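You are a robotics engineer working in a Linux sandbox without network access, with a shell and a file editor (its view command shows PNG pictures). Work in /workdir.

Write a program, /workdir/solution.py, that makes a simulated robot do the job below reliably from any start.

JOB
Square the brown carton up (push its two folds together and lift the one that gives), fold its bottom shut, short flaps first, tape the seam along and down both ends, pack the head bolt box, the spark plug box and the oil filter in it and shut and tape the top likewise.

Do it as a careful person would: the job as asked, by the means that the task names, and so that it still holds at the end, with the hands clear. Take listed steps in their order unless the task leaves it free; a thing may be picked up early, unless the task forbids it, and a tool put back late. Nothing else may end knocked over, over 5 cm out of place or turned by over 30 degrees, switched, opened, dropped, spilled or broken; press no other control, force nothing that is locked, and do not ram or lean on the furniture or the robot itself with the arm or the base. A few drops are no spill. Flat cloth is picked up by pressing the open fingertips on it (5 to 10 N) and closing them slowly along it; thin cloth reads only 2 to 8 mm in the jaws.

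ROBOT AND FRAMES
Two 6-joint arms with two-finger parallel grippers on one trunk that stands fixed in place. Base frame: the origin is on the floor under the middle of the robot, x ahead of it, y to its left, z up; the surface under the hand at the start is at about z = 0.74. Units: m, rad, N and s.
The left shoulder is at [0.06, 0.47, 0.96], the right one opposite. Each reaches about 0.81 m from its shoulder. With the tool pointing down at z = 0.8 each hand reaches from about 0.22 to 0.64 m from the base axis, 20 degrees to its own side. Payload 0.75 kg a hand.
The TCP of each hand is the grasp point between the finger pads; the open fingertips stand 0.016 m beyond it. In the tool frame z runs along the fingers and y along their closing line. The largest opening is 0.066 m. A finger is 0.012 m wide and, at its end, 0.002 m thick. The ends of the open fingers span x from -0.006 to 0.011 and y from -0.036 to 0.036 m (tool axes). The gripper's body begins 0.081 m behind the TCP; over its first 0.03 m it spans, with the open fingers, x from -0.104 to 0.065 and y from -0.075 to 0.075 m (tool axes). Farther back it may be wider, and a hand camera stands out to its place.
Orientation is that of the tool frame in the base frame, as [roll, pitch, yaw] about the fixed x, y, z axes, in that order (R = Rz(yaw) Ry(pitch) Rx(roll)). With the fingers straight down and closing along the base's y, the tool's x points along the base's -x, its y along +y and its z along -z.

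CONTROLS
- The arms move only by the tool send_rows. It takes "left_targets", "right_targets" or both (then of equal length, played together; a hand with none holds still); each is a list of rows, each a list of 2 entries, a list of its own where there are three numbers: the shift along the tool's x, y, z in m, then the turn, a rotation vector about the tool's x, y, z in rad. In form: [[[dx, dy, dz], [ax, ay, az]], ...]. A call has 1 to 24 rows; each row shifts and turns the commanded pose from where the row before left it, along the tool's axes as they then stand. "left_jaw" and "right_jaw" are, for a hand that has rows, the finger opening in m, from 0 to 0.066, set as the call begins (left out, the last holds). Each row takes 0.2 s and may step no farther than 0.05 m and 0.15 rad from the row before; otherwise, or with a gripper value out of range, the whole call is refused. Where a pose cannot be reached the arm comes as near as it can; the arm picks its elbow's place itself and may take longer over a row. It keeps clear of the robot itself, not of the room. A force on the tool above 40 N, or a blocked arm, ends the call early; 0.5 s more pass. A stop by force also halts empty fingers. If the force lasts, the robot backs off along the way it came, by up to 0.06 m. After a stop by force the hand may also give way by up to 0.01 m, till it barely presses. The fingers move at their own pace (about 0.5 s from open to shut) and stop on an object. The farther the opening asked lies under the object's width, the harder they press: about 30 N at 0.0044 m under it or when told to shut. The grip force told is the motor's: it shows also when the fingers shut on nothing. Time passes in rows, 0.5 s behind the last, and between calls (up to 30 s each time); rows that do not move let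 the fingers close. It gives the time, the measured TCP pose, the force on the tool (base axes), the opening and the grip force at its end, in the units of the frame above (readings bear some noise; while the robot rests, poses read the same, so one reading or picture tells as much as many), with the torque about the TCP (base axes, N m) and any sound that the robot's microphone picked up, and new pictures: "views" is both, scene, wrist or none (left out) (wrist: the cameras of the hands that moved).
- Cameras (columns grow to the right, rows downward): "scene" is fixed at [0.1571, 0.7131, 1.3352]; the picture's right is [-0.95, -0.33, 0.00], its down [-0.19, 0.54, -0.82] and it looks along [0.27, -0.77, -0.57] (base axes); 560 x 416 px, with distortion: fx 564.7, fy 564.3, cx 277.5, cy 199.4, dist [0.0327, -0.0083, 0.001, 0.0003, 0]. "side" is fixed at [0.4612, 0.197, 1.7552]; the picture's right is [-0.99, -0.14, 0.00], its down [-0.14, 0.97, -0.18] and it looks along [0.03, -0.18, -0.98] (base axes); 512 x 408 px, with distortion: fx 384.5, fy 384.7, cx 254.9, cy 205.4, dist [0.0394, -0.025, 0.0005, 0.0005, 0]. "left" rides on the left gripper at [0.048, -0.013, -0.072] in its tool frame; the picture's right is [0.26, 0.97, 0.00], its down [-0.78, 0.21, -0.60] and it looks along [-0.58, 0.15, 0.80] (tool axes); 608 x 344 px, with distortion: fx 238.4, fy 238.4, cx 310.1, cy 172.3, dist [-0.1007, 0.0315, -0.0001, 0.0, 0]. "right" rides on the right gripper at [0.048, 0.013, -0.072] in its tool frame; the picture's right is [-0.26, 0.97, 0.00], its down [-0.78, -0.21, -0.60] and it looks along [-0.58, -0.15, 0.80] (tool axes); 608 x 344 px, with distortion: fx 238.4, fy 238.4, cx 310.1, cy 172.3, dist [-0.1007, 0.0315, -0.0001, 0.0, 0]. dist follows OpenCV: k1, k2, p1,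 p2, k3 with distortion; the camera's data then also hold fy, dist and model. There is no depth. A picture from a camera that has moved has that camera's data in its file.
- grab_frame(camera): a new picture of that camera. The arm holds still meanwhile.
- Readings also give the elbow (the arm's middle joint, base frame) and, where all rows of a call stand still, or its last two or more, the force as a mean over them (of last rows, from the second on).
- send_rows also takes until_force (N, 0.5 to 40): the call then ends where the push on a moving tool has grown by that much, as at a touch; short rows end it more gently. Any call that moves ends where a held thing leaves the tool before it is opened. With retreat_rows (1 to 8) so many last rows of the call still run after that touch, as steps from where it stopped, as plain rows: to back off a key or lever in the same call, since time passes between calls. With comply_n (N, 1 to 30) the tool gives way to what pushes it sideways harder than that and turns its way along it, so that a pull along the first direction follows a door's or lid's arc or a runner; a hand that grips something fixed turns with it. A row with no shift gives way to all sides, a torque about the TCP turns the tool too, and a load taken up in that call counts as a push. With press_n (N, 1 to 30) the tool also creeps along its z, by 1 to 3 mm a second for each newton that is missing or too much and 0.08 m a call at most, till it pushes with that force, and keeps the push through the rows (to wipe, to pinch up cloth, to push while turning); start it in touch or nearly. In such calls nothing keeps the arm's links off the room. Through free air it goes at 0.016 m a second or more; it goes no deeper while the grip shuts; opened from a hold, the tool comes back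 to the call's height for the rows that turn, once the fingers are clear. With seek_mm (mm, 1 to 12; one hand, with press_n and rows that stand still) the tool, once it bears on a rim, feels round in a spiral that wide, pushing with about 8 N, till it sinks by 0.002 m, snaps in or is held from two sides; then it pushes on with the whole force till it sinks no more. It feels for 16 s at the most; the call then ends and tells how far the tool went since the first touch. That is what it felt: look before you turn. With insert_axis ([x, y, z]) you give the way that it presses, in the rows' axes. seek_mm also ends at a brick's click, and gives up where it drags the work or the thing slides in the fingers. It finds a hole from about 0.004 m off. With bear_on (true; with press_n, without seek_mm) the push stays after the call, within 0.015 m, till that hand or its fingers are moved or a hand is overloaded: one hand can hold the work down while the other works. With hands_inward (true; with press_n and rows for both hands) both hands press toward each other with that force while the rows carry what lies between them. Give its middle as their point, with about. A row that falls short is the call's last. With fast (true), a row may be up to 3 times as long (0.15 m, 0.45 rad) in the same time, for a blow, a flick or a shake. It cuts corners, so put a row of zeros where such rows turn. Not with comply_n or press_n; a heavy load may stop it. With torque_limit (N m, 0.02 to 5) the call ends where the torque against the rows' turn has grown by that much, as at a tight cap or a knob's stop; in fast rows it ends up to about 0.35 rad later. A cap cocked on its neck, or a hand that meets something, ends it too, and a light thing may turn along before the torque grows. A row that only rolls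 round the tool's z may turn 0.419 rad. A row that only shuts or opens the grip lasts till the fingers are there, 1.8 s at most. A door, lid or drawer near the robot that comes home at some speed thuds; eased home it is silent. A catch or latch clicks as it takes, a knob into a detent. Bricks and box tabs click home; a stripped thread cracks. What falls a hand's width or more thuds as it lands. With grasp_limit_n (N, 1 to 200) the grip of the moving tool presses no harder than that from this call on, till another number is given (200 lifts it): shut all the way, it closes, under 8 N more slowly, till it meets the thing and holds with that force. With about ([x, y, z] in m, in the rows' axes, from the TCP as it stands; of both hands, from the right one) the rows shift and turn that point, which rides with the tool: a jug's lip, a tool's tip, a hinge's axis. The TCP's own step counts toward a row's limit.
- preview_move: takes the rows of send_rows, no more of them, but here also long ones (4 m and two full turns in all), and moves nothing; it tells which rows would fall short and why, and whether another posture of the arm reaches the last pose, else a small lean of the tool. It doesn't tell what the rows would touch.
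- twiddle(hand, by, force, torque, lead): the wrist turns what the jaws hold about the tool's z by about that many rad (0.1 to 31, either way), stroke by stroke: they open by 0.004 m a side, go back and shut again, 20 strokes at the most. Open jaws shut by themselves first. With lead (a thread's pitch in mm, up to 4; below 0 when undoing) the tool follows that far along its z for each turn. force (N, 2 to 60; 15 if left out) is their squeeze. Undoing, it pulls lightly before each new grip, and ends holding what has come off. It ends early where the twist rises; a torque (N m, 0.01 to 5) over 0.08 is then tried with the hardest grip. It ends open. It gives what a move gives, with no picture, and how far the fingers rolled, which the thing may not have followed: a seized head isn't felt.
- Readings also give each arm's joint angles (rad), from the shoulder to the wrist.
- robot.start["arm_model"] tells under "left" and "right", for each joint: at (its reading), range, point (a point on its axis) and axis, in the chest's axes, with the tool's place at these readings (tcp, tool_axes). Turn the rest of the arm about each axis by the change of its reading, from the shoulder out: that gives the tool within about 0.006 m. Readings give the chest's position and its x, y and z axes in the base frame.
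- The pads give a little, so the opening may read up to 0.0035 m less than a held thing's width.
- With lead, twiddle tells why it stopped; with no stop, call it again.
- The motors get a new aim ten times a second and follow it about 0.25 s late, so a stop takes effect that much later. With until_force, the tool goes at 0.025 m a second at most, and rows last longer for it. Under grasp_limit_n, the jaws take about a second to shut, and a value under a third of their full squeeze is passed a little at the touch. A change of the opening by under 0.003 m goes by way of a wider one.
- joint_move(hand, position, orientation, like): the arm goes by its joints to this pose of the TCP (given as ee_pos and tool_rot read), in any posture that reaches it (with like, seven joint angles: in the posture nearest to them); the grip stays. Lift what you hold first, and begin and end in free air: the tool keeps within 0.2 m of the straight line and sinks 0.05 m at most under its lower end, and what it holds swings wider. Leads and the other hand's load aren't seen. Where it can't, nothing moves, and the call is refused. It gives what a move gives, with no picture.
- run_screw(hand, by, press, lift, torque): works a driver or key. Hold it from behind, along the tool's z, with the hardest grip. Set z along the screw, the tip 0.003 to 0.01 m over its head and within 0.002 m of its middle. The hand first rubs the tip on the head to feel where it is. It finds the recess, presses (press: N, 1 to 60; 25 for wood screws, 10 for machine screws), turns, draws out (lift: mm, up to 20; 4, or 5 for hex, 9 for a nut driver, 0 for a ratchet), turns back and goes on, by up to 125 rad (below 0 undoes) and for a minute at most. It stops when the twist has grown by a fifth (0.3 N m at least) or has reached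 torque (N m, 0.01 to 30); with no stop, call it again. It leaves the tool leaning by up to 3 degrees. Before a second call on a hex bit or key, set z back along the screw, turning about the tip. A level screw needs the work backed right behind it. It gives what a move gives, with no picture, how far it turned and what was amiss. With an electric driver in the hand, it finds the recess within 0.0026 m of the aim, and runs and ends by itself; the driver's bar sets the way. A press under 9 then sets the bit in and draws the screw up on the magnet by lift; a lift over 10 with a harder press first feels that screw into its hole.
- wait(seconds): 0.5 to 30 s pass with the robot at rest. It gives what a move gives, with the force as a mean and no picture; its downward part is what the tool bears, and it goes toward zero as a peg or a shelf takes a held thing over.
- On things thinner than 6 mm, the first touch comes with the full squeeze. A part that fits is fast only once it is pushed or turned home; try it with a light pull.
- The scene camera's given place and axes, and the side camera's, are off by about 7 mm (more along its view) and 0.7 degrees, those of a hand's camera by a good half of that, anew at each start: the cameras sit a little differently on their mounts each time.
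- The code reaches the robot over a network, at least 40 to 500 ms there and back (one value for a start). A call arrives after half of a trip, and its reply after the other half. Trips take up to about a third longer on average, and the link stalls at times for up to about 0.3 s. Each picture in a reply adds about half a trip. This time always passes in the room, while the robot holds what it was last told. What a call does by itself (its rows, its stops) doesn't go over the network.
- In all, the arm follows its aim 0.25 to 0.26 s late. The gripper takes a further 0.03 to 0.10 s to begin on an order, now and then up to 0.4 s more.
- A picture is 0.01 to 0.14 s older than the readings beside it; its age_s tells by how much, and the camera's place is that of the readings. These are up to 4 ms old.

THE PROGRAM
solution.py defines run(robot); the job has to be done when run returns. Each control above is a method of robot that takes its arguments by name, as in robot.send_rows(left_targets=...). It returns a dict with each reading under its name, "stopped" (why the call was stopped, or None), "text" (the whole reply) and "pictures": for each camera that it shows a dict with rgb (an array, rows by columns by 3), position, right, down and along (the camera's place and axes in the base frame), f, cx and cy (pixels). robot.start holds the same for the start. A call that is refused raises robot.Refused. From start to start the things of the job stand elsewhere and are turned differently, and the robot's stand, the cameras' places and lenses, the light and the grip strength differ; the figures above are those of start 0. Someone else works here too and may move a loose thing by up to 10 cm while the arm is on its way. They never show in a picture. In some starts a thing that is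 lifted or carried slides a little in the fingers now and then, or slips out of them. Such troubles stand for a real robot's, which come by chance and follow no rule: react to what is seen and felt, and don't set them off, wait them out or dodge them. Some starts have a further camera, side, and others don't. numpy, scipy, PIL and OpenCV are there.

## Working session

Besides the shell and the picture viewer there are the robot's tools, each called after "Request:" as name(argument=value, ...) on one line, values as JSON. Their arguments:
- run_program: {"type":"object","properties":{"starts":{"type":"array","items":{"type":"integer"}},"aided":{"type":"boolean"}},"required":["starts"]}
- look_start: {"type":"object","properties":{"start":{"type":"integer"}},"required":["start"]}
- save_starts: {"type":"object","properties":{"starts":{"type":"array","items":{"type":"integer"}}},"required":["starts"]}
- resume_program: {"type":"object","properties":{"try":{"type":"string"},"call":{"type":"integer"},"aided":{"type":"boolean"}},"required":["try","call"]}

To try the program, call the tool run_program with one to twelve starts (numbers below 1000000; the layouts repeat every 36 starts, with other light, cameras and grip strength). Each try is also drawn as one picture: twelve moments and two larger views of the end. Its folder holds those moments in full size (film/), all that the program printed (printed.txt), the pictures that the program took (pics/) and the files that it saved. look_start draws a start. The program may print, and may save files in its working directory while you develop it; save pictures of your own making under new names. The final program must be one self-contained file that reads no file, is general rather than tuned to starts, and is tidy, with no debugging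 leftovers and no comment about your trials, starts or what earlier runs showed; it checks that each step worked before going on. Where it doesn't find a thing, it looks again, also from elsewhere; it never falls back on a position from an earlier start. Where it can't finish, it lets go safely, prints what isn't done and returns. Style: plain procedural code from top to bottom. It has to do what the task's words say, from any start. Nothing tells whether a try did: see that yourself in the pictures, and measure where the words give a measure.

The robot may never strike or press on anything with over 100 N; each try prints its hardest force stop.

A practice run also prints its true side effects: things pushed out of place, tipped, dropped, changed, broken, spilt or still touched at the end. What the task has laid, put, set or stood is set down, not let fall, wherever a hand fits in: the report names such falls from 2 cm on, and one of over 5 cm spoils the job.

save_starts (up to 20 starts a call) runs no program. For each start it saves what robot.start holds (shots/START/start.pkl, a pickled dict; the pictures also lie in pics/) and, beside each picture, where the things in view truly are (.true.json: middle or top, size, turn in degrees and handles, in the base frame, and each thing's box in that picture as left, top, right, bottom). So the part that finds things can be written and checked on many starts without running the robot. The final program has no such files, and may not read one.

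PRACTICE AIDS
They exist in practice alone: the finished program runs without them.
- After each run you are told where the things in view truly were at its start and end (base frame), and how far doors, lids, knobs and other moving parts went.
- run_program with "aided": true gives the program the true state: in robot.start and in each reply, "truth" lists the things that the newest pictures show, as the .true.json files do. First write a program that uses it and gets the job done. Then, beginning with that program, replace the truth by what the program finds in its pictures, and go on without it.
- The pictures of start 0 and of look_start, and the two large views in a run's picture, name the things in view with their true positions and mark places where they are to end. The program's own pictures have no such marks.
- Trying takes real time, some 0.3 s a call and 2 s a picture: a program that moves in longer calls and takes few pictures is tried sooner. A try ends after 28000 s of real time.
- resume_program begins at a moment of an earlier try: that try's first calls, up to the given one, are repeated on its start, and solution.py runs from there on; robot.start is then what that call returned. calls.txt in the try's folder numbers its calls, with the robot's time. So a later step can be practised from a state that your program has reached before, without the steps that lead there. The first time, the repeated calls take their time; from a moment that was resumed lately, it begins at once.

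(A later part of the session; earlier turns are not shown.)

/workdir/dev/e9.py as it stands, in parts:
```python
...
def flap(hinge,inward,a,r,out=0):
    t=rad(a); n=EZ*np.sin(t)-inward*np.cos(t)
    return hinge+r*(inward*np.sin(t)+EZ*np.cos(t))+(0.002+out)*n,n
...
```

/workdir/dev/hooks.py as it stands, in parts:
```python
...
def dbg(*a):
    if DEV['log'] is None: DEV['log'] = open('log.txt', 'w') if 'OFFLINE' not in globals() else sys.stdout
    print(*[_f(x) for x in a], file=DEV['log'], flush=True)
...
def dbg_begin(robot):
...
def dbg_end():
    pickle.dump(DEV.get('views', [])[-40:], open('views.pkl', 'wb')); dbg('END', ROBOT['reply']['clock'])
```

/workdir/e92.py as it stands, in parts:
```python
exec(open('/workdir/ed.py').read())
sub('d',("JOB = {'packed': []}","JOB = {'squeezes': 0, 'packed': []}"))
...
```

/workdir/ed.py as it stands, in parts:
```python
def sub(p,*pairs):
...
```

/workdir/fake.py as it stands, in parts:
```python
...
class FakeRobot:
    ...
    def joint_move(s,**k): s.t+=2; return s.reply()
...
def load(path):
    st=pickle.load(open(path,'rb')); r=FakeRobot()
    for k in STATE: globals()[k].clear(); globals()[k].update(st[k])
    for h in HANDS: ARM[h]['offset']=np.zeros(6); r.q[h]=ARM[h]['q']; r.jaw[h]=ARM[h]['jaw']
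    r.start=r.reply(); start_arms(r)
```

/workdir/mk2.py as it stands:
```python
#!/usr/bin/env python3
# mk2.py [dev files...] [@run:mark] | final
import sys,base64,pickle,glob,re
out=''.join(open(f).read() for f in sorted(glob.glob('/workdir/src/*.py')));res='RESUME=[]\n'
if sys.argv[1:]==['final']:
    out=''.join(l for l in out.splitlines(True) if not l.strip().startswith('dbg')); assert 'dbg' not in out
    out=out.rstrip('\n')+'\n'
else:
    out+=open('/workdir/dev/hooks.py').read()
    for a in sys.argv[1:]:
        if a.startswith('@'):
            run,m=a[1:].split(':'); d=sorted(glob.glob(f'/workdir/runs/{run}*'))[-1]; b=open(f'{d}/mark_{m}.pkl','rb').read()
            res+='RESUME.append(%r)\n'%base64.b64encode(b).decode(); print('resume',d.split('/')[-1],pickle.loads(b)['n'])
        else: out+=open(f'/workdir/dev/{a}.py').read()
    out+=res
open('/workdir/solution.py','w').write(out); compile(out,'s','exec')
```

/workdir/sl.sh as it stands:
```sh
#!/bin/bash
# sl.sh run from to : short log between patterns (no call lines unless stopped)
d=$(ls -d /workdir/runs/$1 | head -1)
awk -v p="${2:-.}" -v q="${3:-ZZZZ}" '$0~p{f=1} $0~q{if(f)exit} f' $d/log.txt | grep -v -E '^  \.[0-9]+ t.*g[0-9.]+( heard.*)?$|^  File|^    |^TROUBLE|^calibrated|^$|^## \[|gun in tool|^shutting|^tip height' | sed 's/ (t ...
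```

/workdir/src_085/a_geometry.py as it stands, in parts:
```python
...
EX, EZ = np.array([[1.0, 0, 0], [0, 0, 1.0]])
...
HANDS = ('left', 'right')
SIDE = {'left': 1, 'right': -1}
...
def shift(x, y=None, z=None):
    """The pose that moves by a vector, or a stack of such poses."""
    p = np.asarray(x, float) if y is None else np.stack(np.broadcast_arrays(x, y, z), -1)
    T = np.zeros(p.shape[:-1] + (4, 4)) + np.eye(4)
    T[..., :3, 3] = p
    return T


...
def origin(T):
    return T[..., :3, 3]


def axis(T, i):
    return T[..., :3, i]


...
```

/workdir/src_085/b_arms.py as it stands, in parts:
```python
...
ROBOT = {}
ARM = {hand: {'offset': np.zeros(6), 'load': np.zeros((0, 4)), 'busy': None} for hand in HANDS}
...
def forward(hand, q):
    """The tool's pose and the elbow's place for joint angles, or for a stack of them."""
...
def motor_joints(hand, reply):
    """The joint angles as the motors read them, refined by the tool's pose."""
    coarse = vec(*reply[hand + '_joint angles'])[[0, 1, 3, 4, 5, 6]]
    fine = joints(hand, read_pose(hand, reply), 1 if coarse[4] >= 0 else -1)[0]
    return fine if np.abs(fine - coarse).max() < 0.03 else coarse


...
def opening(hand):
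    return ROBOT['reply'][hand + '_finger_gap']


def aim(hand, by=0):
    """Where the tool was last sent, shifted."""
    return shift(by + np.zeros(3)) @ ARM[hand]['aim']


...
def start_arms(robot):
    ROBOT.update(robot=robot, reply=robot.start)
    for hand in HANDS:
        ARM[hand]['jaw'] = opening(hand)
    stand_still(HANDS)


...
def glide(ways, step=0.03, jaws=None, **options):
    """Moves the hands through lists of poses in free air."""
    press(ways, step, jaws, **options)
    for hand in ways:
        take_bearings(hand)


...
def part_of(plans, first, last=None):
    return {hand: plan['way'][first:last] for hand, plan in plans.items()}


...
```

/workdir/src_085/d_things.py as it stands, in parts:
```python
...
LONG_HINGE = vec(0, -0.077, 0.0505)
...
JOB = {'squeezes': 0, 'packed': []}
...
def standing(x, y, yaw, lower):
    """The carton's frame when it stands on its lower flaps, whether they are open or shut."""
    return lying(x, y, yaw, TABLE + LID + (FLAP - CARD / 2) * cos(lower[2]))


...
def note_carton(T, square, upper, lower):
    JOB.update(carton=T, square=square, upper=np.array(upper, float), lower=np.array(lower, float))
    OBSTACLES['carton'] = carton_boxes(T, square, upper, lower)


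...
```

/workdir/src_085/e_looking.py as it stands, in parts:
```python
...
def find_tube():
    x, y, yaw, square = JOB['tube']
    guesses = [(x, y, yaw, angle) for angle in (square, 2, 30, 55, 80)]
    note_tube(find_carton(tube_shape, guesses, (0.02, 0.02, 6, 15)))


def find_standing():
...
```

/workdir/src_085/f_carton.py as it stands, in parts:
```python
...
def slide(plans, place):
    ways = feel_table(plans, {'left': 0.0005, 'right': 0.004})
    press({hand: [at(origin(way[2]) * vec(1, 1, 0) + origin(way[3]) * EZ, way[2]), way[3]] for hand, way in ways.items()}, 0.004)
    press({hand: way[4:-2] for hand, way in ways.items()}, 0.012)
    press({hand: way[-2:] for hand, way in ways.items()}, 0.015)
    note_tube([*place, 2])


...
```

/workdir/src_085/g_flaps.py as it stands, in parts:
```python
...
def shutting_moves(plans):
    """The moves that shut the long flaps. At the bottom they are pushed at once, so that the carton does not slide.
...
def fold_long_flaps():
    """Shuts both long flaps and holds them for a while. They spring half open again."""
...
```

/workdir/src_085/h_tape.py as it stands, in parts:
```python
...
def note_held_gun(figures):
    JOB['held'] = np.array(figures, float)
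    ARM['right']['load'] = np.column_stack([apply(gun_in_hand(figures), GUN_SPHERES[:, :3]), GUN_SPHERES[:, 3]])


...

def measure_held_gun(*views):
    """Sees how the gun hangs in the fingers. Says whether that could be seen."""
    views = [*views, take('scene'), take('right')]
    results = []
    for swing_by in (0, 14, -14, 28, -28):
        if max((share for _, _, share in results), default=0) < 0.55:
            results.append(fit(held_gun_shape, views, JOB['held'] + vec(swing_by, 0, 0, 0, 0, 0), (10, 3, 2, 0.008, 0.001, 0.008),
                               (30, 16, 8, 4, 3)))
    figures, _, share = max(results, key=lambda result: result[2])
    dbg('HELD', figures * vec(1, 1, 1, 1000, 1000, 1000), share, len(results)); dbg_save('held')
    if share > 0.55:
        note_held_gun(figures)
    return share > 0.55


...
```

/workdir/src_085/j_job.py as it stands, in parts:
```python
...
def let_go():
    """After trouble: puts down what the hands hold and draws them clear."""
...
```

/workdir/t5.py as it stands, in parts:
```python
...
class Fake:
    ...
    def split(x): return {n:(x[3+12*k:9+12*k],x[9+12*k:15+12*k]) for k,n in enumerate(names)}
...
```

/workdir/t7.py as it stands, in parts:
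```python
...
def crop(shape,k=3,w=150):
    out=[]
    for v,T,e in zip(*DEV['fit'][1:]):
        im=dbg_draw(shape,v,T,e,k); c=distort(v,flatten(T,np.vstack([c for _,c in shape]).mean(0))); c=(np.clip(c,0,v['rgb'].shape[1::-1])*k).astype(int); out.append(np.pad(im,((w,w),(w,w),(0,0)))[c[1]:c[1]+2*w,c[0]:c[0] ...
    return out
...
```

View /workdir/v/f085.png

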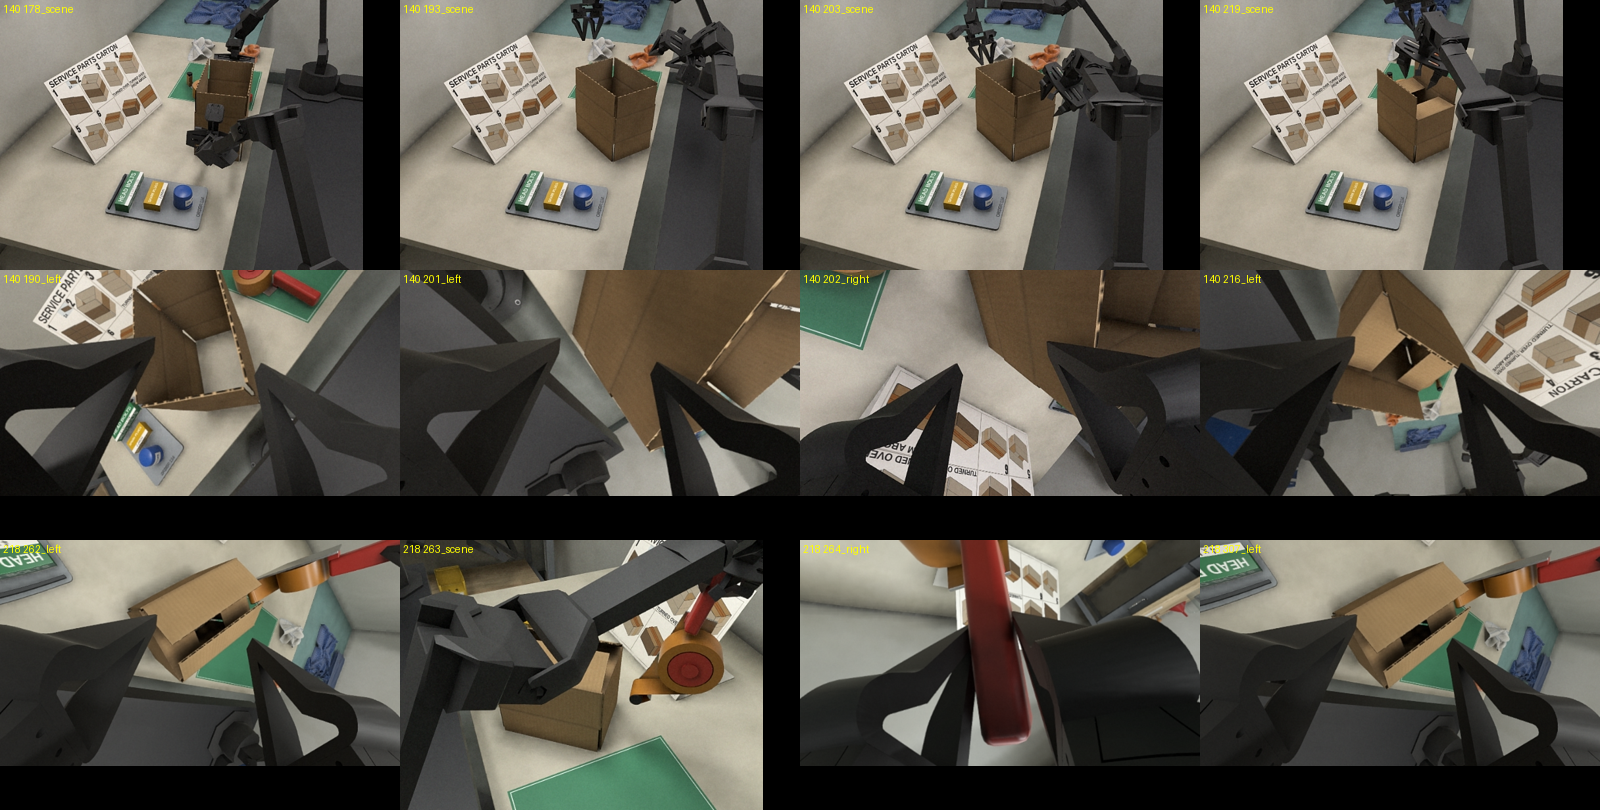

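```bash
cd /workdir; sed -n '/^def long_flap_way/,/^def fold_long_flaps/p' src/g_flaps.py | grep -v dbg; sed -n 258,276p src/h_tape.py; sed -n '/^def dbg_save/,/^def /p' dev/hooks.py | cut -c1-250; sed -n '/^def outline/,/^def fit/p' src/c_vision.py; sed -n '/^def fit(/,/^def /p' src/c_vision.py | tail -9
cat > dev/stop3.py <<'EOF'
STEPS = STEPS[:4]
def attempt(step, *arguments):
    for tried in range(6):
        try:
            if tried: let_go()
            if tried and 'near edge' in JOB: find_tube() if 'tube' in JOB else find_standing()
            step(*arguments); return True
        except Exception as trouble:
            print('Trouble:', trouble); dbg('TROUBLE', traceback.format_exc())
            if 'not folded' in str(trouble) or 'not seen in' in str(trouble): dbg_end(); raise SystemExit
    return False
EOF
python3 - <<'EOF'
from PIL import Image,ImageDraw
L=[(140,n) for n in '225_scene 223_left 224_right 247_scene'.split()]
M=Image.new('RGB',(4*400,297))
for i,(s,n) in enumerate(L):
    im=Image.open(f'runs/085_start{s}/pics/{n}.png').convert('RGB'); im.thumbnail((400,297)); ImageDraw.Draw(im).text((3,3),f'{s} {n}',fill=(255,255,0)); M.paste(im,(i%4*400,0))
M.save('v/f085b.png')
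EOF
./mk2.py quiet stop3
```

```text
def long_flap_way(hand, T, slant, dip, spin):
    """The shut fingers push a long flap shut, in step with the other. One that hangs outward is wedged up by its edge."""
    first = np.minimum(JOB['upper'][2:], 30)
    angles = np.maximum(np.r_[[first.min()] * 3, np.linspace(first.min(), 0, 4)[1:] * (first.min() < 0),
                              np.linspace(max(first.min(), 0), 90, 12)[1:]],
                        first[int(hand == 'left')])
    bent = np.maximum(angles, 0)
    R = pointing(slant, dip, spin)
    normals = np.column_stack([0 * bent, cos(bent), sin(bent)])
    off = CARD / 2 + np.abs(normals @ R[:3, :2]) @ vec(0.006, 0.002) + np.r_[0.03, 0.024, np.zeros(len(angles) - 2)]
    short_of_edge = np.interp(angles, (-25, 5, 60, 90), (0.032, 0.0136, 0.0136, 0.0256))
    edges = FLAP * np.column_stack([0 * bent, -sin(angles), cos(angles)])
    tips = edges - short_of_edge[:, None] * np.column_stack([0 * bent, -sin(bent), cos(bent)]) + off[:, None] * normals
    tips[0, 2] += 0.07
    return fingertip(T @ turn('z', 90 - 90 * SIDE[hand]) @ shift(LONG_HINGE * vec(1, -1, 1) + tips) @ R)


def plan_long_flaps(T):
    options = [(abs(slant + 20) / 150 + (dip - 42) / 100, slant, dip, spin)
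               for slant in (-20, -12, -32) for dip in (42, 52) for spin in (90, -90)]
    return {hand: best(hand, lambda *choice: long_flap_way(hand, T, *choice), options, 0, (), ('carton',)) for hand in HANDS}


def shutting_moves(plans):
    """The moves that shut the long flaps. At the bottom they are pushed at once, so that the carton does not slide.

    At the top the near flap is limp. So the right hand first braces the wall under it, while the left hand shuts the
    stiff far flap and is sent farther for it, as the arm gives.
    """
    rows = (6, 7), (7, 8), (8, 9), (9, 11), (11, 14), (14, 17)
    if not JOB['packed']:
        return [part_of(plans, first, last) for first, last in rows]
    T, near = JOB['carton'], plans['right']['way']
    tips = LONG_HINGE * vec(1, -1, 1) + [(0, 0.015, 0.03), (0, 0.015, -0.011), (0, 0.002, -0.011)]
    bracing = fingertip(T @ turn('z', 180) @ shift(tips) @ pointing(*plans['right']['choice']))
    farther = np.interp(range(17), (5, 7, 11, 14), (0, 0.012, 0.012, 0)) * (JOB['upper'][3] < 25)
    far = shift(-np.outer(farther, axis(T, 1))) @ plans['left']['way']
    return ([{'right': bracing}] + [{'left': far[first:last]} for first, last in rows]
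            + [{'right': [bracing[1], bracing[0], near[5]]}] + [{'right': near[first:last]} for first, last in rows])


def fold_long_flaps():
    for height in (0.08, 0.11, 0.14):
        if roll((0.16, height - 0.07, 45, 0, 0), (0.14, height, 25, 0, 0), step=0.015):
            return


def lay_tape():
    views = []
    while not (views and measure_held_gun(views[-1])):
        if len(views) == 3:
            raise RuntimeError('the gun is not seen in the fingers')
        views.append(look('left', apply(where('right') @ gun_in_hand(JOB['held']), ROLL), 0.3, views, steep=0.1))
    JOB['steer'] = 0
    glide({'right': roller_poses([HOVER])}, 0.01)
    settle('right')
    hold_flaps_shut()
    tape_near_end()
    tape_top()
    note_carton(JOB['carton'], JOB['square'], SHUT, JOB['lower'])
    tape_far_end()
def dbg_save(tag):
    if 'OFFLINE' in globals(): return
    DEV['k'] = DEV.get('k', 0) + 1
    ims = dbg_ims(1); h = max(i.shape[0] for i in ims)
    cv2.imwrite('fit_%03d_%s.jpg' % (DEV['n'], tag.replace(' ', '')), np.hstack([np.pad(i, ((0, h - i.shape[0]), (0, 0), (0, 0))) for i in ims[-3:]])[:, :, ::-1])
def dbg_thing(name, place, doubt, share):
def outline(shape, view, T, reach):
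    """Where the pictured edges lie near the outline of a shape.

    Gives the corner numbers and share along them of the outline's points that have an edge, the edges' pixels,
    and how many points could have had one.
    """
    flat = flatten(T, np.vstack([corners for _, corners in shape]))
    height, width = view['rgb'].shape[:2]
    pad = 150
    plain = flat * view['focus'] + view['centre'] + pad
    starts = np.cumsum([0] + [len(corners) for _, corners in shape])
    found, expected = [np.zeros((0, 5))], 0
    for name in dict.fromkeys(name for name, _ in shape):
        canvas = np.zeros((2 * (height + 2 * pad), 2 * (width + 2 * pad)), np.uint8)
        sides = []
        for (other, _), first, last in zip(shape, starts, starts[1:]):
            if other == name:
                hull = first + cv2.convexHull(plain[first:last].astype(np.float32), returnPoints=False)[:, 0]
                cv2.fillConvexPoly(canvas, np.clip(plain[hull] * 32, -4e5, 4e5).astype(np.int32), 1, shift=4)
                for i, j in zip(hull, np.roll(hull, -1)):
                    length = np.linalg.norm(plain[j] - plain[i])
                    count = min(int(length / 5 + 0.6), 60)
                    sides += [(i, j, (k + 0.5) / count) for k in range(count)]
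        if not sides:
            continue
        sides = np.array(sides)
        i, j, share = sides[:, 0].astype(int), sides[:, 1].astype(int), sides[:, 2:]
        corners = np.vstack([corners for _, corners in shape])
        here, ahead = [flatten(T, corners[i] + (corners[j] - corners[i]) * (share + more)) for more in (0, 0.01)]
        outward = unit(ahead - here + 1e-12)[:, ::-1] * vec(1, -1)
        beside = (here * view['focus'] + view['centre'] + pad)[:, None] + outward[:, None] * vec(1.2, 4)[:, None]
        rim = map_coordinates(canvas, 2 * np.moveaxis(beside[..., ::-1], -1, 0), order=0, cval=1).max(1) == 0
        steps = np.arange(-reach - 4, reach + 4.1, 0.5)
        lines = distort(view, here[rim, None] + outward[rim, None] * steps[:, None] / view['focus'])
        values = sample(view, name, lines)
        hidden = sample(view, 'robot', lines, 1.0) > 0.5
        drop = (values[:, 2:-14] + values[:, 4:-12] + values[:, 6:-10] - values[:, 10:-6] - values[:, 12:-4] - values[:, 14:-2]) / 3
        k = np.argmax(drop * (1 - 0.4 * np.abs(steps[8:-8]) / reach), axis=1)
        rows = np.arange(len(k))[:, None]
        window = k[:, None] + np.arange(2, 16)
        fall = np.maximum(-np.diff(values[rows, window], axis=1), 0) ** 2 + 1e-9
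        along = (fall * (steps[window[:, 1:]] - 0.25)).sum(1) / fall.sum(1)
        good = (drop[rows[:, 0], k] > (0.12 if name == 'white' else 0.2)) & ~hidden[rows, window[:, [0, 1, -2, -1]]].any(1)
        expected += (good | ~hidden[:, len(steps) // 2 - 8:len(steps) // 2 + 9].any(1)).sum()
        found.append(np.column_stack([sides[rim], distort(view, here[rim] + outward[rim] * along[:, None] / view['focus'])])[good])
    found = np.vstack(found)
    return found[:, 0].astype(int), found[:, 1].astype(int), found[:, 2:3], found[:, 3:], expected


def misses(shape, views, eyes, edges):
    """By how many pixels the edges found miss the shape's outline, view by view."""
    corners = np.vstack([corners for _, corners in shape])
    errors = []
    for view, T, (i, j, share, pixels, _) in zip(views, eyes, edges):
        here, ahead = [distort(view, flatten(T, corners[i] + (corners[j] - corners[i]) * (share + more))) for more in (0, 0.01)]
        along, off = unit(ahead - here + 1e-9), pixels - here
        errors.append(off[:, 0] * along[:, 1] - off[:, 1] * along[:, 0])
    return errors


def fit(shape_of, views, guess, spread, reaches=(10, 6, 3, 3), eyes_of=None):
        solved = least_squares(residuals, z, max_nfev=8, ftol=1e-3)
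        z = solved.x
    figures = guess + spread * z
    met = (np.abs(np.concatenate(misses(shape_of(figures), views, eyes_of(figures), edges))) < 2).sum()
    doubt = spread * np.sqrt(np.diag(np.linalg.inv(solved.jac.T @ solved.jac)))
    dbg_fit(shape_of(figures), views, eyes_of(figures), edges)
    return figures, doubt, met / max(sum(edge[-1] for edge in edges), 25)
```

View /workdir/v/f085b.png

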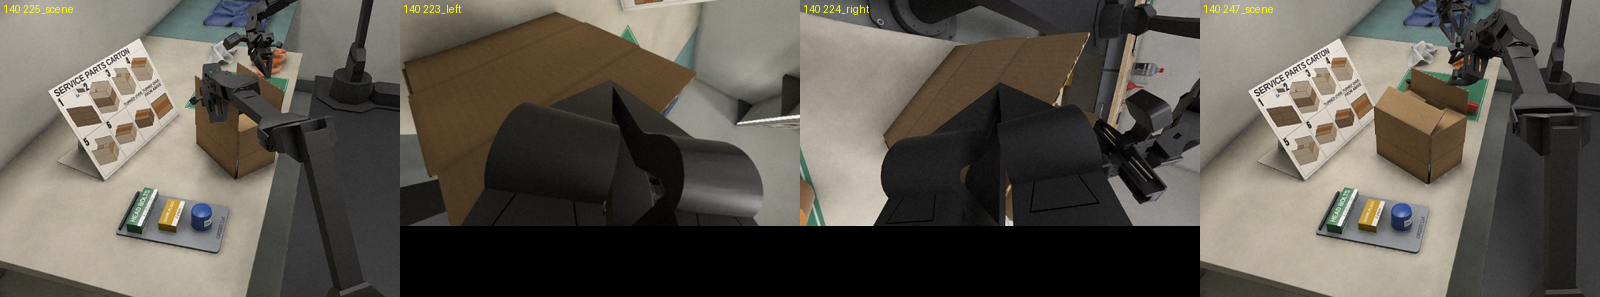

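Request:
run_program(starts=[140,218], aided=true)

```text
start 140: the program ran to its end; ended at 679 s after 294 calls; force stops 0; side effects: none; picture: runs/086_start140/film.png
truly, at the start (base frame, m): brown carton middle [0.491, -0.096, 0.742], turned -125.0 degrees; head bolt box middle [0.558, 0.167, 0.763], turned -87.0 degrees; brown carton inside top [0.454, -0.07, 0.818], turned -125.0 degrees; spark plug box middle [0.479, 0.162, 0.761], turned -87.0 degrees; oil filter middle [0.4, 0.158, 0.775], turned -87.0 degrees; brown carton back bottom flap middle [0.332, -0.167, 0.751], turned to 0.0 degrees (shut 90.0, open 0.0); brown carton right bottom flap middle [0.315, -0.198, 0.744], turned to -0.0 degrees (shut 90.0, open 0.0); brown carton back wall middle [0.404, -0.218, 0.751], turned to 178.0 degrees (shut 90.0, open 0.0); order board middle [0.474, 0.162, 0.749], turned -87.0 degrees; brown carton left bottom flap middle [0.441, -0.018, 0.748], turned to 0.0 degrees (shut 90.0, open 0.0); brown carton front bottom flap middle [0.418, -0.045, 0.742], turned to 0.0 degrees (shut 90.0, open 0.0); brown carton back top flap middle [0.477, -0.269, 0.751], turned to 0.0 degrees (shut 90.0, open 0.0); brown carton left wall middle [0.511, -0.067, 0.748], turned to 2.0 degrees (shut 90.0, open 0.0); brown carton front top flap middle [0.563, -0.147, 0.742], turned to 0.0 degrees (shut 90.0, open 0.0); brown carton left top flap middle [0.58, -0.116, 0.748], turned to 0.0 degrees (shut 90.0, open 0.0); red tape gun middle [0.442, -0.447, 0.769], turned -11.0 degrees
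truly, at the end (base frame, m): brown carton middle [0.336, -0.213, 0.866], turned -40.0 degrees; head bolt box middle [0.558, 0.167, 0.763], turned -87.0 degrees; brown carton inside top [0.385, -0.154, 0.911], turned -40.0 degrees; spark plug box middle [0.479, 0.166, 0.761], turned -88.0 degrees; oil filter middle [0.4, 0.158, 0.775], turned -87.0 degrees; brown carton front bottom flap middle [0.361, -0.184, 0.917], turned to 90.4 degrees (shut 90.0, open 0.0); brown carton right bottom flap middle [0.445, -0.203, 0.912], turned to 92.0 degrees (shut 90.0, open 0.0); brown carton right wall middle [0.474, -0.228, 0.866], turned to 87.4 degrees (shut 90.0, open 0.0); red tape gun middle [0.444, -0.452, 0.769], turned -27.0 degrees; brown carton back bottom flap middle [0.415, -0.129, 0.917], turned to 90.3 degrees (shut 90.0, open 0.0); brown carton left bottom flap middle [0.33, -0.11, 0.908], turned to 98.2 degrees (shut 90.0, open 0.0); brown carton front top flap middle [0.336, -0.213, 0.778], turned to 0.5 degrees (shut 90.0, open 0.0); brown carton right top flap middle [0.474, -0.228, 0.782], turned to -0.0 degrees (shut 90.0, open 0.0); brown carton left wall middle [0.302, -0.085, 0.866], turned to 87.4 degrees (shut 90.0, open 0.0); brown carton back wall middle [0.439, -0.1, 0.866], turned to 92.6 degrees (shut 90.0, open 0.0); brown carton left top flap middle [0.302, -0.085, 0.782], turned to -0.0 degrees (shut 90.0, open 0.0)
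truly, parts that move: brown carton back bottom flap turns from 90 (shut) to 0 (open) degrees: 0 at the start, 0 to 90.4 on the way, 90.3 at the end; brown carton right bottom flap turns from 90 (shut) to 0 (open) degrees: -0 at the start, -0 to 154.7 on the way, 92 at the end; brown carton back wall turns from 90 (shut) to 0 (open) degrees: 178 at the start, 45 to 178 on the way, 92.6 at the end; brown carton left bottom flap turns from 90 (shut) to 0 (open) degrees: 0 at the start, 0 to 162.6 on the way, 98.2 at the end; brown carton front bottom flap turns from 90 (shut) to 0 (open) degrees: 0 at the start, 0 to 90.5 on the way, 90.4 at the end; brown carton back top flap turns from 90 (shut) to 0 (open) degrees: 0 at the start, -2.4 to 3.2 on the way, 1.6 at the end; brown carton left wall turns from 90 (shut) to 0 (open) degrees: 2 at the start, 2 to 135 on the way, 87.4 at the end; brown carton front top flap turns from 90 (shut) to 0 (open) degrees: 0 at the start, -1.5 to 5.4 on the way, 0.5 at the end
The carton is packed and taped.

start 218: the program ran to its end; ended at 609 s after 298 calls; force stops 0; side effects: none; picture: runs/086_start218/film.png
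truly, at the start (base frame, m): brown carton middle [0.407, -0.069, 0.742], turned -89.0 degrees; head bolt box middle [0.355, 0.182, 0.763], turned 138.0 degrees; brown carton inside top [0.363, -0.069, 0.818], turned -89.0 degrees; spark plug box middle [0.408, 0.241, 0.761], turned 138.0 degrees; oil filter middle [0.461, 0.299, 0.775], turned 138.0 degrees; brown carton back wall middle [0.409, -0.219, 0.751], turned to 178.0 degrees (shut 90.0, open 0.0); brown carton back bottom flap middle [0.32, -0.22, 0.751], turned to 0.0 degrees (shut 90.0, open 0.0); brown carton right wall middle [0.409, -0.254, 0.744], turned to 2.0 degrees (shut 90.0, open 0.0); brown carton back top flap middle [0.498, -0.218, 0.751], turned to 0.0 degrees (shut 90.0, open 0.0); brown carton front bottom flap middle [0.318, -0.07, 0.742], turned to 0.0 degrees (shut 90.0, open 0.0); brown carton left wall middle [0.407, -0.034, 0.748], turned to 2.0 degrees (shut 90.0, open 0.0); brown carton right bottom flap middle [0.324, -0.255, 0.744], turned to -0.0 degrees (shut 90.0, open 0.0); brown carton left bottom flap middle [0.322, -0.035, 0.748], turned to 0.0 degrees (shut 90.0, open 0.0); brown carton front top flap middle [0.496, -0.068, 0.742], turned to 0.0 degrees (shut 90.0, open 0.0); brown carton right top flap middle [0.494, -0.253, 0.744], turned to -0.0 degrees (shut 90.0, open 0.0); order board middle [0.412, 0.245, 0.749], turned 138.0 degrees
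truly, at the end (base frame, m): brown carton middle [0.348, -0.215, 0.866], turned -38.0 degrees; head bolt box middle [0.355, 0.182, 0.763], turned 138.0 degrees; brown carton inside top [0.396, -0.155, 0.911], turned -38.0 degrees; spark plug box middle [0.408, 0.241, 0.761], turned 138.0 degrees; oil filter middle [0.461, 0.299, 0.775], turned 138.0 degrees; brown carton front bottom flap middle [0.372, -0.185, 0.917], turned to 90.4 degrees (shut 90.0, open 0.0); brown carton right bottom flap middle [0.458, -0.202, 0.908], turned to 98.0 degrees (shut 90.0, open 0.0); brown carton right wall middle [0.486, -0.226, 0.866], turned to 87.4 degrees (shut 90.0, open 0.0); red tape gun middle [0.436, -0.463, 0.769], turned 12.0 degrees; brown carton back bottom flap middle [0.425, -0.129, 0.917], turned to 90.5 degrees (shut 90.0, open 0.0); brown carton left bottom flap middle [0.34, -0.113, 0.909], turned to 96.3 degrees (shut 90.0, open 0.0); brown carton front top flap middle [0.348, -0.216, 0.778], turned to -0.3 degrees (shut 90.0, open 0.0); order board middle [0.412, 0.245, 0.749], turned 138.0 degrees; brown carton right top flap middle [0.486, -0.227, 0.782], turned to -0.0 degrees (shut 90.0, open 0.0); brown carton left wall middle [0.311, -0.088, 0.866], turned to 87.4 degrees (shut 90.0, open 0.0); brown carton back wall middle [0.449, -0.099, 0.866], turned to 92.6 degrees (shut 90.0, open 0.0)
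truly, parts that move: brown carton back wall turns from 90 (shut) to 0 (open) degrees: 178 at the start, 45 to 178 on the way, 92.6 at the end; brown carton back bottom flap turns from 90 (shut) to 0 (open) degrees: 0 at the start, 0 to 90.5 on the way, 90.5 at the end; brown carton right wall turns from 90 (shut) to 0 (open) degrees: 2 at the start, 2 to 135 on the way, 87.4 at the end; brown carton back top flap turns from 90 (shut) to 0 (open) degrees: 0 at the start, 0 to 3 on the way, 1.2 at the end; brown carton front bottom flap turns from 90 (shut) to 0 (open) degrees: 0 at the start, 0 to 90.5 on the way, 90.4 at the end; brown carton left wall turns from 90 (shut) to 0 (open) degrees: 2 at the start, 2 to 135 on the way, 87.4 at the end; brown carton right bottom flap turns from 90 (shut) to 0 (open) degrees: -0 at the start, -0 to 162.1 on the way, 98 at the end; brown carton left bottom flap turns from 90 (shut) to 0 (open) degrees: 0 at the start, 0 to 158.5 on the way, 96.3 at the end
The carton is packed and taped.
```

```bash
cd /workdir; cp solution_085.py solution.py; grep -h "^HELD" runs/086_start218/log.txt | cut -c1-120; echo; grep -h "^HELD" runs/08[36]_start*/log.txt | awk '{print $(NF-1)}' | sort -n | awk '{a[NR]=$1} END{print NR,a[1],a[2],a[3],a[4],a[int(NR/10)],a[int(NR/2)]}'; ls runs/086_start218 | grep held; awk '$1>=205 && $1<=262{printf "%s:%s:%s ",$1,$2,substr($4,1,2)}' runs/085_start140/calls.txt; echo; NB=1 W=150 ./sl.sh 086_start140 'MARK s2' 'MARK longs' | tail -22
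python3 - <<'EOF'
from PIL import Image,ImageDraw
import json,glob
import numpy as np
np.set_printoptions(precision=3,suppress=True)
for n in '223_left 224_right 278_left 279_right 331_left 332_right'.split():
    j=json.load(open(f'runs/085_start140/pics/{n}.json')); print(n,np.array(j['position']),np.array(j['along']))
L=[(140,n) for n in '219_scene 225_scene 247_scene 259_scene 272_scene 280_scene 300_scene 333_scene'.split()]
M=Image.new('RGB',(4*400,2*330))
for i,(s,n) in enumerate(L):
    im=Image.open(f'runs/085_start{s}/pics/{n}.png').convert('RGB').crop((220,10,460,260)).resize((317,330)); ImageDraw.Draw(im).text((3,3),f'{s} {n}',fill=(255,255,0)); M.paste(im,(i%4*320,i//4*330))
M.crop((0,0,1280,660)).save('v/f085b.png')
EOF
```

```text
HELD [40.509  1.463 -0.177 -1.902  0.265 -4.213] 0.5598 1
HELD [42.268 -2.907 -2.366 -1.925  0.385 -1.513] 0.4904 5
HELD [44.97  -0.235 -8.3   -1.352 -1.029 -1.397] 0.495 5
HELD [33.078  2.572 -0.125 -1.852  0.388 -0.947] 0.5628 2

125 0.391 0.4422 0.4652 0.4748 0.53 0.6202
fit_237_held.jpg
fit_260_held.jpg
fit_273_held.jpg
fit_278_held.jpg
205:469.9:se 206:498.8:wa 207:501.9:se 208:504.4:se 209:504.6:gr 210:507.0:se 211:507.3:gr 212:507.7:gr 213:510.9:se 214:511.2:gr 215:513.1:se 216:513.4:gr 217:513.9:gr 218:521.4:se 219:523.1:se 220:527.8:se 221:529.4:se 222:529.7:gr 223:530.1:gr 224:530.5:gr 225:532.0:se 226:533.6:se 227:535.8:se 228:536.9:se 229:538.0:se 230:539.0:se 231:541.0:se 232:542.5:se 233:546.4:se 234:546.7:gr 235:551.3:se 236:551.5:gr 237:552.0:gr 238:558.5:se 239:560.6:se 240:566.2:se 241:567.5:se 242:569.3:se 243:569.6:gr 244:570.0:gr 245:570.5:gr 246:572.8:se 247:573.8:se 248:574.8:se 249:575.8:se 250:577.0:se 251:578.4:se 252:579.9:se 253:580.9:se 254:581.9:se 255:583.0:se 256:584.0:se 257:585.0:se 258:613.8:wa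 259:616.9:se 260:619.3:se 261:619.6:gr 262:622.0:se 
CHECK [ 0.219 -1.667 0.231] share 0.8539
 .178 t408 l [ 0.306 -0.081 0.915] e[2 0 6] r[-1 0 0] F[-2 7 2] g13.5 r [ 0.475 -0.233 0.914] e[-1 -1 3] r[ 0 -1 0] F[3 1 3] g16.2 stopped in row 3 (r
# pinched [144, 155]
# pinched [155, 156]
# pinched [155, 156]
# pinched [155, 156]
CARTON [ 0.384 -0.158 -40.853 88.85 94.308 92.044 0.234 -0.247] share 0.928 fits 2
## (0.335 -0.212 0.866) -41 90 bT=1 fT=-1 lT=0 rT=0
place None 1.12 0
approach {left:(1 (-20 42 90)) right:(1 (-20 42 90))}
CHECK [ 0.888 0.08 -0.256] share 0.8582
# raised
# shutting
# shutting
# shutting
# shutting
# shutting
# shutting
# shut
CARTON [ 0.383 -0.159 -40.429 87.695 91.549 89.436 52.796 52.33 ] share 0.846 fits 8
## (0.333 -0.213 0.866) -40 90 bT=0 fT=2 lT=0 rT=0
place None 1.12 0
223_left [ 0.46  -0.013  1.02 ] [-0.174 -0.883 -0.435]
224_right [ 0.303 -0.334  1.046] [ 0.286  0.735 -0.615]
278_left [ 0.441 -0.041  1.037] [-0.181 -0.882 -0.434]
279_right [ 0.31  -0.326  1.048] [ 0.286  0.736 -0.614]
331_left [ 0.438 -0.039  1.038] [-0.173 -0.885 -0.433]
332_right [ 0.31  -0.326  1.049] [ 0.29   0.737 -0.61 ]
```

View /workdir/v/f085b.png

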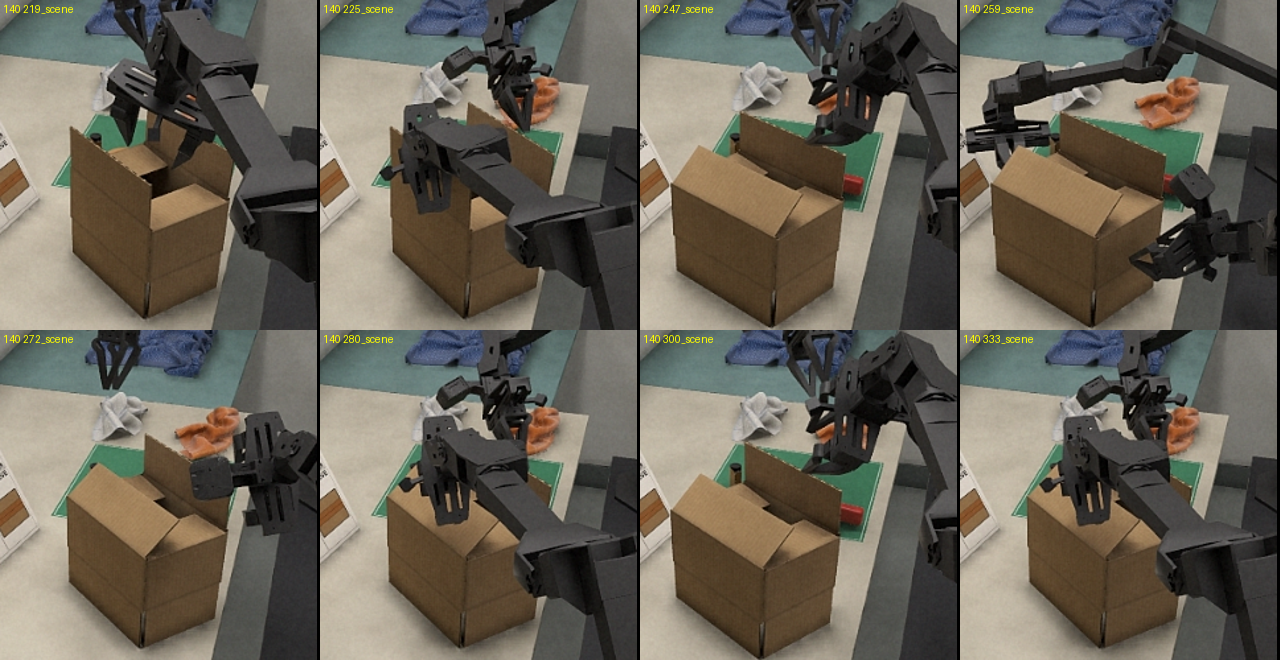

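```bash
cd /workdir; cat > e93.py <<'EOF'
exec(open('/workdir/ed.py').read())
sub('g',(("def shutting_moves(","    tips = LONG_HINGE"),'''def shutting_moves(plans):
    """The moves that shut the long flaps. At the bottom they are pushed at once, so that the carton does not slide.

    If only one of them is still stiff, the carton is held down by the other. At the top the near flap is limp, and the
    right hand braces the wall under it while the left hand shuts the far flap. For a stiff flap a hand is sent farther.
    """
    rows = (6, 7), (7, 8), (8, 9), (9, 11), (11, 14), (14, 17)
    T, near, limp = JOB['carton'], plans['right']['way'], JOB['upper'][2:] > 38
    farther = np.outer(np.interp(range(17), (5, 7, 11, 14), (0, 0.012, 0.012, 0)), axis(T, 1))
    if not JOB['packed'] and limp.sum() == 1:
        holding, pushing = ('right', 'left') if limp[0] else ('left', 'right')
        down, way = plans[holding]['way'], shift(-1.5 * SIDE[pushing] * farther) @ plans[pushing]['way']
        return [{holding: [*down[6:], shift(-0.015 * EZ) @ down[-1]]}] + [{pushing: way[first:last]} for first, last in rows]
    if not JOB['packed']:
        return [part_of(plans, first, last) for first, last in rows]
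'''),
("""    farther = np.interp(range(17), (5, 7, 11, 14), (0, 0.012, 0.012, 0)) * (JOB['upper'][3] < 25)
    far = shift(-np.outer(farther, axis(T, 1))) @ plans['left']['way']
""","""    far = shift(-farther * (JOB['upper'][3] < 25)) @ plans['left']['way']
"""))
sub('h',("def measure_held_gun(*views):","def measure_held_gun(*views, least=0.55):"),
("""    if share > 0.55:
        note_held_gun(figures)
    return share > 0.55""","""    if share > least:
        note_held_gun(figures)
    return share > least"""),
("measure_held_gun(views[-1])):","measure_held_gun(views[-1], least=0.6 - 0.05 * len(views))):"))
EOF
python3 e93.py; sed -n '/^def take_bearings/,/^def /p;/^def start_arms/,/^def /p' src/b_arms.py; grep -n "joint_move" -B8 -A5 src/b_arms.py | grep -v dbg; sed -n '/^def dbg_resume/,/^def /p;/^def dbg_mark/,/^def /p' dev/hooks.py; sed -n '/^def feel/,/^def /p' src/b_arms.py; ls runs/086_start140/*.pkl
```

```text
def take_bearings(hand):
    """Takes the place at which a free arm rests as the result of its last command."""
    arm = ARM[hand]
    arm['q'] = motor_joints(hand, ROBOT['reply']) + arm['offset']
    arm['command'] = command_for(hand, arm['q'], arm['drag'])


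def stand_still(hands):
def start_arms(robot):
    ROBOT.update(robot=robot, reply=robot.start)
    for hand in HANDS:
        ARM[hand]['jaw'] = opening(hand)
    stand_still(HANDS)


def send(paths, jaws=None, **options):
325-
326-def swing(hand, path, jaw):
327-    """Drives a free arm along a route. Rows cannot take the wrist through its straight pose, so that is a joint move."""
328-    arm = ARM[hand]
329-    for piece in np.split(path, np.flatnonzero(np.diff(path[:, 4] >= 0)) + 1):
330-        if piece[0, 4] * arm['q'][4] < 0:
331-            q = piece[0] - arm['offset']
332-            T = forward(hand, q)[0]
333:            ROBOT['reply'] = ROBOT['robot'].joint_move(
334-                hand=hand, position=origin(T).tolist(), like=np.insert(q, 2, 0).tolist(),
335-                orientation=Rotation.from_matrix(T[:3, :3]).as_euler('xyz').tolist())
336-            arm.update(q=piece[0], command=T)
337-            if len(piece) > 5:
338-                swing(hand, piece[1:3], jaw)
def dbg_mark(name):
    st = {k: globals()[k] for k in STATE if k in globals()}
    st.update(step=DEV['step'] + (name[0] == 's' and name[1:].isdigit()), n=DEV['n'], name=name, truth=DEV['truth'], reply={k: v for k, v in ROBOT['reply'].items() if k not in ('pictures', 'truth')})
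    pickle.dump(st, open('mark_%s.pkl' % name, 'wb')); dbg('MARK', name, DEV['n'], 'real %.0f s' % (time.time() - DEV['t0']), 'cpu %.0f' % time.process_time())
def dbg_begin(robot):
def dbg_resume(robot):
    if dbg_begin(robot): del STEPS[:DEV['step']]
    if 'LAST' in globals(): del STEPS[LAST + 1 - DEV['step']:]
def dbg_end():
def feel(directions, farthest, step=0.003, give=0.003):
    """Advances the hands in small steps until each falls behind or is pushed back. Gives the poses of those that met something."""
    before = {hand: lag(hand) @ d for hand, d in directions.items()}
    met = {}
    for _ in range(round(farthest / step)):
        going = {hand: d for hand, d in directions.items() if hand not in met}
        if going:
            press({hand: [aim(hand, step * d)] for hand, d in going.items()})
        met.update({hand: where(hand) for hand, d in going.items()
                    if lag(hand) @ d - before[hand] > give or d @ ROBOT['reply'][hand + '_ft_force'] < -17})
    return met


def joint_path(hand, corners):
runs/086_start140/mark_gun3.pkl
runs/086_start140/mark_longs3.pkl
runs/086_start140/mark_s0.pkl
runs/086_start140/mark_s1.pkl
runs/086_start140/mark_s2.pkl
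runs/086_start140/mark_s3.pkl
runs/086_start140/mark_tape3.pkl
runs/086_start140/views.pkl
```

```bash
cd /workdir; sed -n '/^def dbg_begin/,/^def dbg_resume/p' dev/hooks.py | cut -c1-220; cat > dev/asym.py <<'EOF'
def run(robot):
    start_arms(robot)
    dbg_begin(robot)
    ROBOT['reply'] = robot.start
    try:
        for hand in HANDS:
            arm = ARM[hand]; arm['jaw'] = opening(hand)
            q = motor_joints(hand, ROBOT['reply']); T = forward(hand, q)[0]
            ROBOT['reply'] = ROBOT['robot'].joint_move(hand=hand, position=origin(T).tolist(), like=np.insert(q, 2, 0).tolist(), orientation=Rotation.from_matrix(T[:3, :3]).as_euler('xyz').tolist())
            arm.update(q=q + arm['offset'], command=T, drag=np.zeros(6)); arm['aim'] = forward(hand, arm['q'])[0]
            glide({hand: [aim(hand, 0.01 * EZ)]})
        JOB.pop('tube', None)
        note_carton(standing(0.385, -0.158, -40, JOB['lower']), 88, [93, 93, 2, 53], JOB['lower'])
        find_standing()
        for k in range(2):
            try:
                fold_long_flaps(); print('folded', JOB['upper']); break
            except RuntimeError as e:
                print('Trouble', e); let_go(); find_standing()
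    except Exception:
        print(traceback.format_exc())
    dbg_end()
EOF
./mk2.py quiet asym @086_start140:s2
```

```text
def dbg_begin(robot):
    DEV['truth'].update({t['name']: t for t in robot.start.get('truth') or []})
    start_arms(Counter(robot))
    if not RESUME: return None
    st = min((pickle.loads(base64.b64decode(r)) for r in RESUME), key=lambda st: np.abs(vec(*st['reply']['left_ee_pos'], *st['reply']['right_ee_pos']) - vec(*robot.start['left_ee_pos'], *robot.start['right_ee_pos'])).sum
    for k in STATE:
        if k in st: globals()[k].clear(); globals()[k].update(st[k])
    JOB.setdefault('packed', []); JOB['carton'][2, 3] > 0.79 and JOB['square'] > 80 and abs(JOB['carton'][2, 2]) > 0.9 and JOB.pop('tube', None) is None; DEV['step'] = st.get('step', 0)
    return st['name']
def dbg_truth(tag='', cam='side'):
    """an extra picture, only for the truth"""
    try: r = ROBOT['robot'].grab_frame(camera=cam)
    except Exception: r = ROBOT['robot'].grab_frame(camera='scene')
    dbg_state(tag)
def dbg_state(tag=''):
    T = DEV.get('fresh', {}); c = T.get('brown carton', {})
    dbg('##', tag, c.get('centre'), c.get('yaw'), c.get('tilt'), ' '.join('%s=%d' % (''.join(w[0] for w in n[13:].replace(' flap', '').replace('bottom', 'B').replace('top', 'T').split()), t['now']) for n, t in sorted(T.i
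def dbg_view(view): del DEV.setdefault('views', [])[:-12]; DEV['views'].append(dict({k: v for k, v in view.items() if k != 'colours'}, n=DEV['n'], truth=DEV.get('fresh')))
def dbg_draw(shape, view, T, edge, k=2):
    im = cv2.resize(view['rgb'], None, fx=k, fy=k, interpolation=cv2.INTER_CUBIC)
    for _, c in shape:
        n = len(c) // 2
        for i, j in [(a + o, (a + 1) % n + o) for o in (0, n) for a in range(n)] + ([(a, a + n) for a in range(n)] if n == 4 else []):
            P = np.linspace(c[i], c[j], 8)
            if (((P - origin(T)) @ axis(T, 2)) > 0.02).all():
                cv2.polylines(im, [np.clip((distort(view, flatten(T, P)) + 0.5) * k * 16 - 8, -1e5, 1e5).astype(np.int32)], False, (0, 255, 255), 1, cv2.LINE_AA, 4)
    if edge is not None:
        for p, e in zip(edge[3], misses(shape, [view], [T], [edge])[0]): cv2.circle(im, tuple(((p + 0.5) * k).astype(int).tolist()), 2, (0, 0, 255) if abs(e) < 2 else (255, 0, 0), -1)
    return im
def dbg_fit(shape, views, eyes, edges): DEV['fit'] = (shape, views, eyes, edges)
def dbg_ims(k=2):
    shape, views, eyes, edges = DEV['fit']
    return [dbg_draw(shape, *a, k) for a in zip(views, eyes, edges)]
def dbg_gauge():
    return DEV.get('gauge', np.eye(4))
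def dbg_save(tag):
    if 'OFFLINE' in globals(): return
    DEV['k'] = DEV.get('k', 0) + 1
    ims = dbg_ims(1); h = max(i.shape[0] for i in ims)
    cv2.imwrite('fit_%03d_%s.jpg' % (DEV['n'], tag.replace(' ', '')), np.hstack([np.pad(i, ((0, h - i.shape[0]), (0, 0), (0, 0))) for i in ims[-3:]])[:, :, ::-1])
def dbg_thing(name, place, doubt, share):
    t = DEV['truth'].get(name if name != 'tape gun' else 'red tape gun')
    dbg('THING', name, place, 'doubt', doubt * vec(1000, 1000, 1), 'share', share, 'true', t and (t['centre'], t['yaw'], t.get('tilt'))); dbg_save(name)
def dbg_carton(figures, doubt, share, n):
    dbg('CARTON', figures, 'doubt', np.round(doubt * np.r_[1000, 1000, np.ones(len(doubt) - 2)], 1), 'share', share, 'fits', n); dbg_state(); dbg_save('carton')
def dbg_check(d, share):
    dbg('CHECK', d * vec(1000, 1000, 1), 'share', share); dbg_save('check')
def stages(robot, steps):
    at = dbg_begin(robot); names = [n for n, _ in steps]
    try:
        for n, f in steps[names.index(at) + 1 if at else 0:]:
            f(); dbg_mark(n)
    except Exception:
        dbg(traceback.format_exc()); print(traceback.format_exc()[-300:])
    pickle.dump(DEV.get('loads', []), open('loads.pkl', 'wb'))
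    pickle.dump(DEV.get('views', [])[-40:], open('views.pkl', 'wb'))
def dbg_leaflet(place, views):
    t = DEV['truth'].get('leaflet')
    dbg('LEAFLET', place, origin(lying(*place) @ shift(0.0965, 0, 0))[:2], 'true', t and (t['centre'], t['yaw'] + 90), match(probes(leaflet_shape(lying(0, 0, 0))), lying(*place, 0)[None], views))
def dbg_gun(tag):
    dbg_truth(tag); g = DEV['fresh'].get('red tape gun')
    if not g: return
    W = where('right'); c, h = vec(*g['centre']), vec(*g['handles'][0]); I = inverse(W)
    s = '   gun in tool c %s h %s' % (np.round(apply(I, c) * 1000), np.round(apply(I, h) * 1000))
    if 'held' in JOB:
        G = W @ gun_in_hand(JOB['held']); C = inverse(JOB['carton'])
        u = axis(JOB['carton'], 0); d = unit(c - h); y = unit(u - d * (u @ d)); a = np.arctan2(0.017, 0.094); gx = d * np.cos(a) - y * np.sin(a); gy = d * np.sin(a) + y * np.cos(a); ro = c + 0.1415 * gx - 0.05 * gy
        if 'gauge' not in JOB and 'brown carton left wall' in DEV['truth']:
            t = DEV['truth']['brown carton']; b = t['yaw'] + DEV['truth']['brown carton left wall']['now']
            JOB['gauge'] = (origin(JOB['carton']) - vec(*t['centre']) - 0.077 * vec(cos(b), sin(b), 0)) * vec(1, 1, 0)
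        ro = ro + JOB.get('gauge', 0)
        f = lambda p: np.round((apply(C, p) * vec(-1, 1, 1) - LID * EZ) * 1000)
        s += ' roller true %s model %s lean %.0f model %.0f' % (f(ro), f(apply(G, ROLLER)), np.degrees(np.arctan2(gx @ u, -gx[2])), np.degrees(np.arctan2(axis(G, 0) @ u, -axis(G, 0)[2])))
    dbg(s, g['yaw'], g['tilt'])
def dbg_part(name, hand, tag):
    r = ROBOT['robot'].grab_frame(camera=hand); g = DEV['fresh'].get(name)
    if not g: dbg('PART', name, tag, 'unseen'); return
    c = vec(*g['centre']) + JOB.get('gauge', 0)
    dbg('PART', name[:5], hand, tag, g['centre'], g['yaw'], g.get('tilt'), 'in tool', np.round(apply(inverse(where(hand)), c) * 1000), 'in carton', np.round(apply(inverse(JOB['carton']), c) * 1000), 'gap', opening(hand) 

def dbg_resume(robot):
resume 086_start140 141
```

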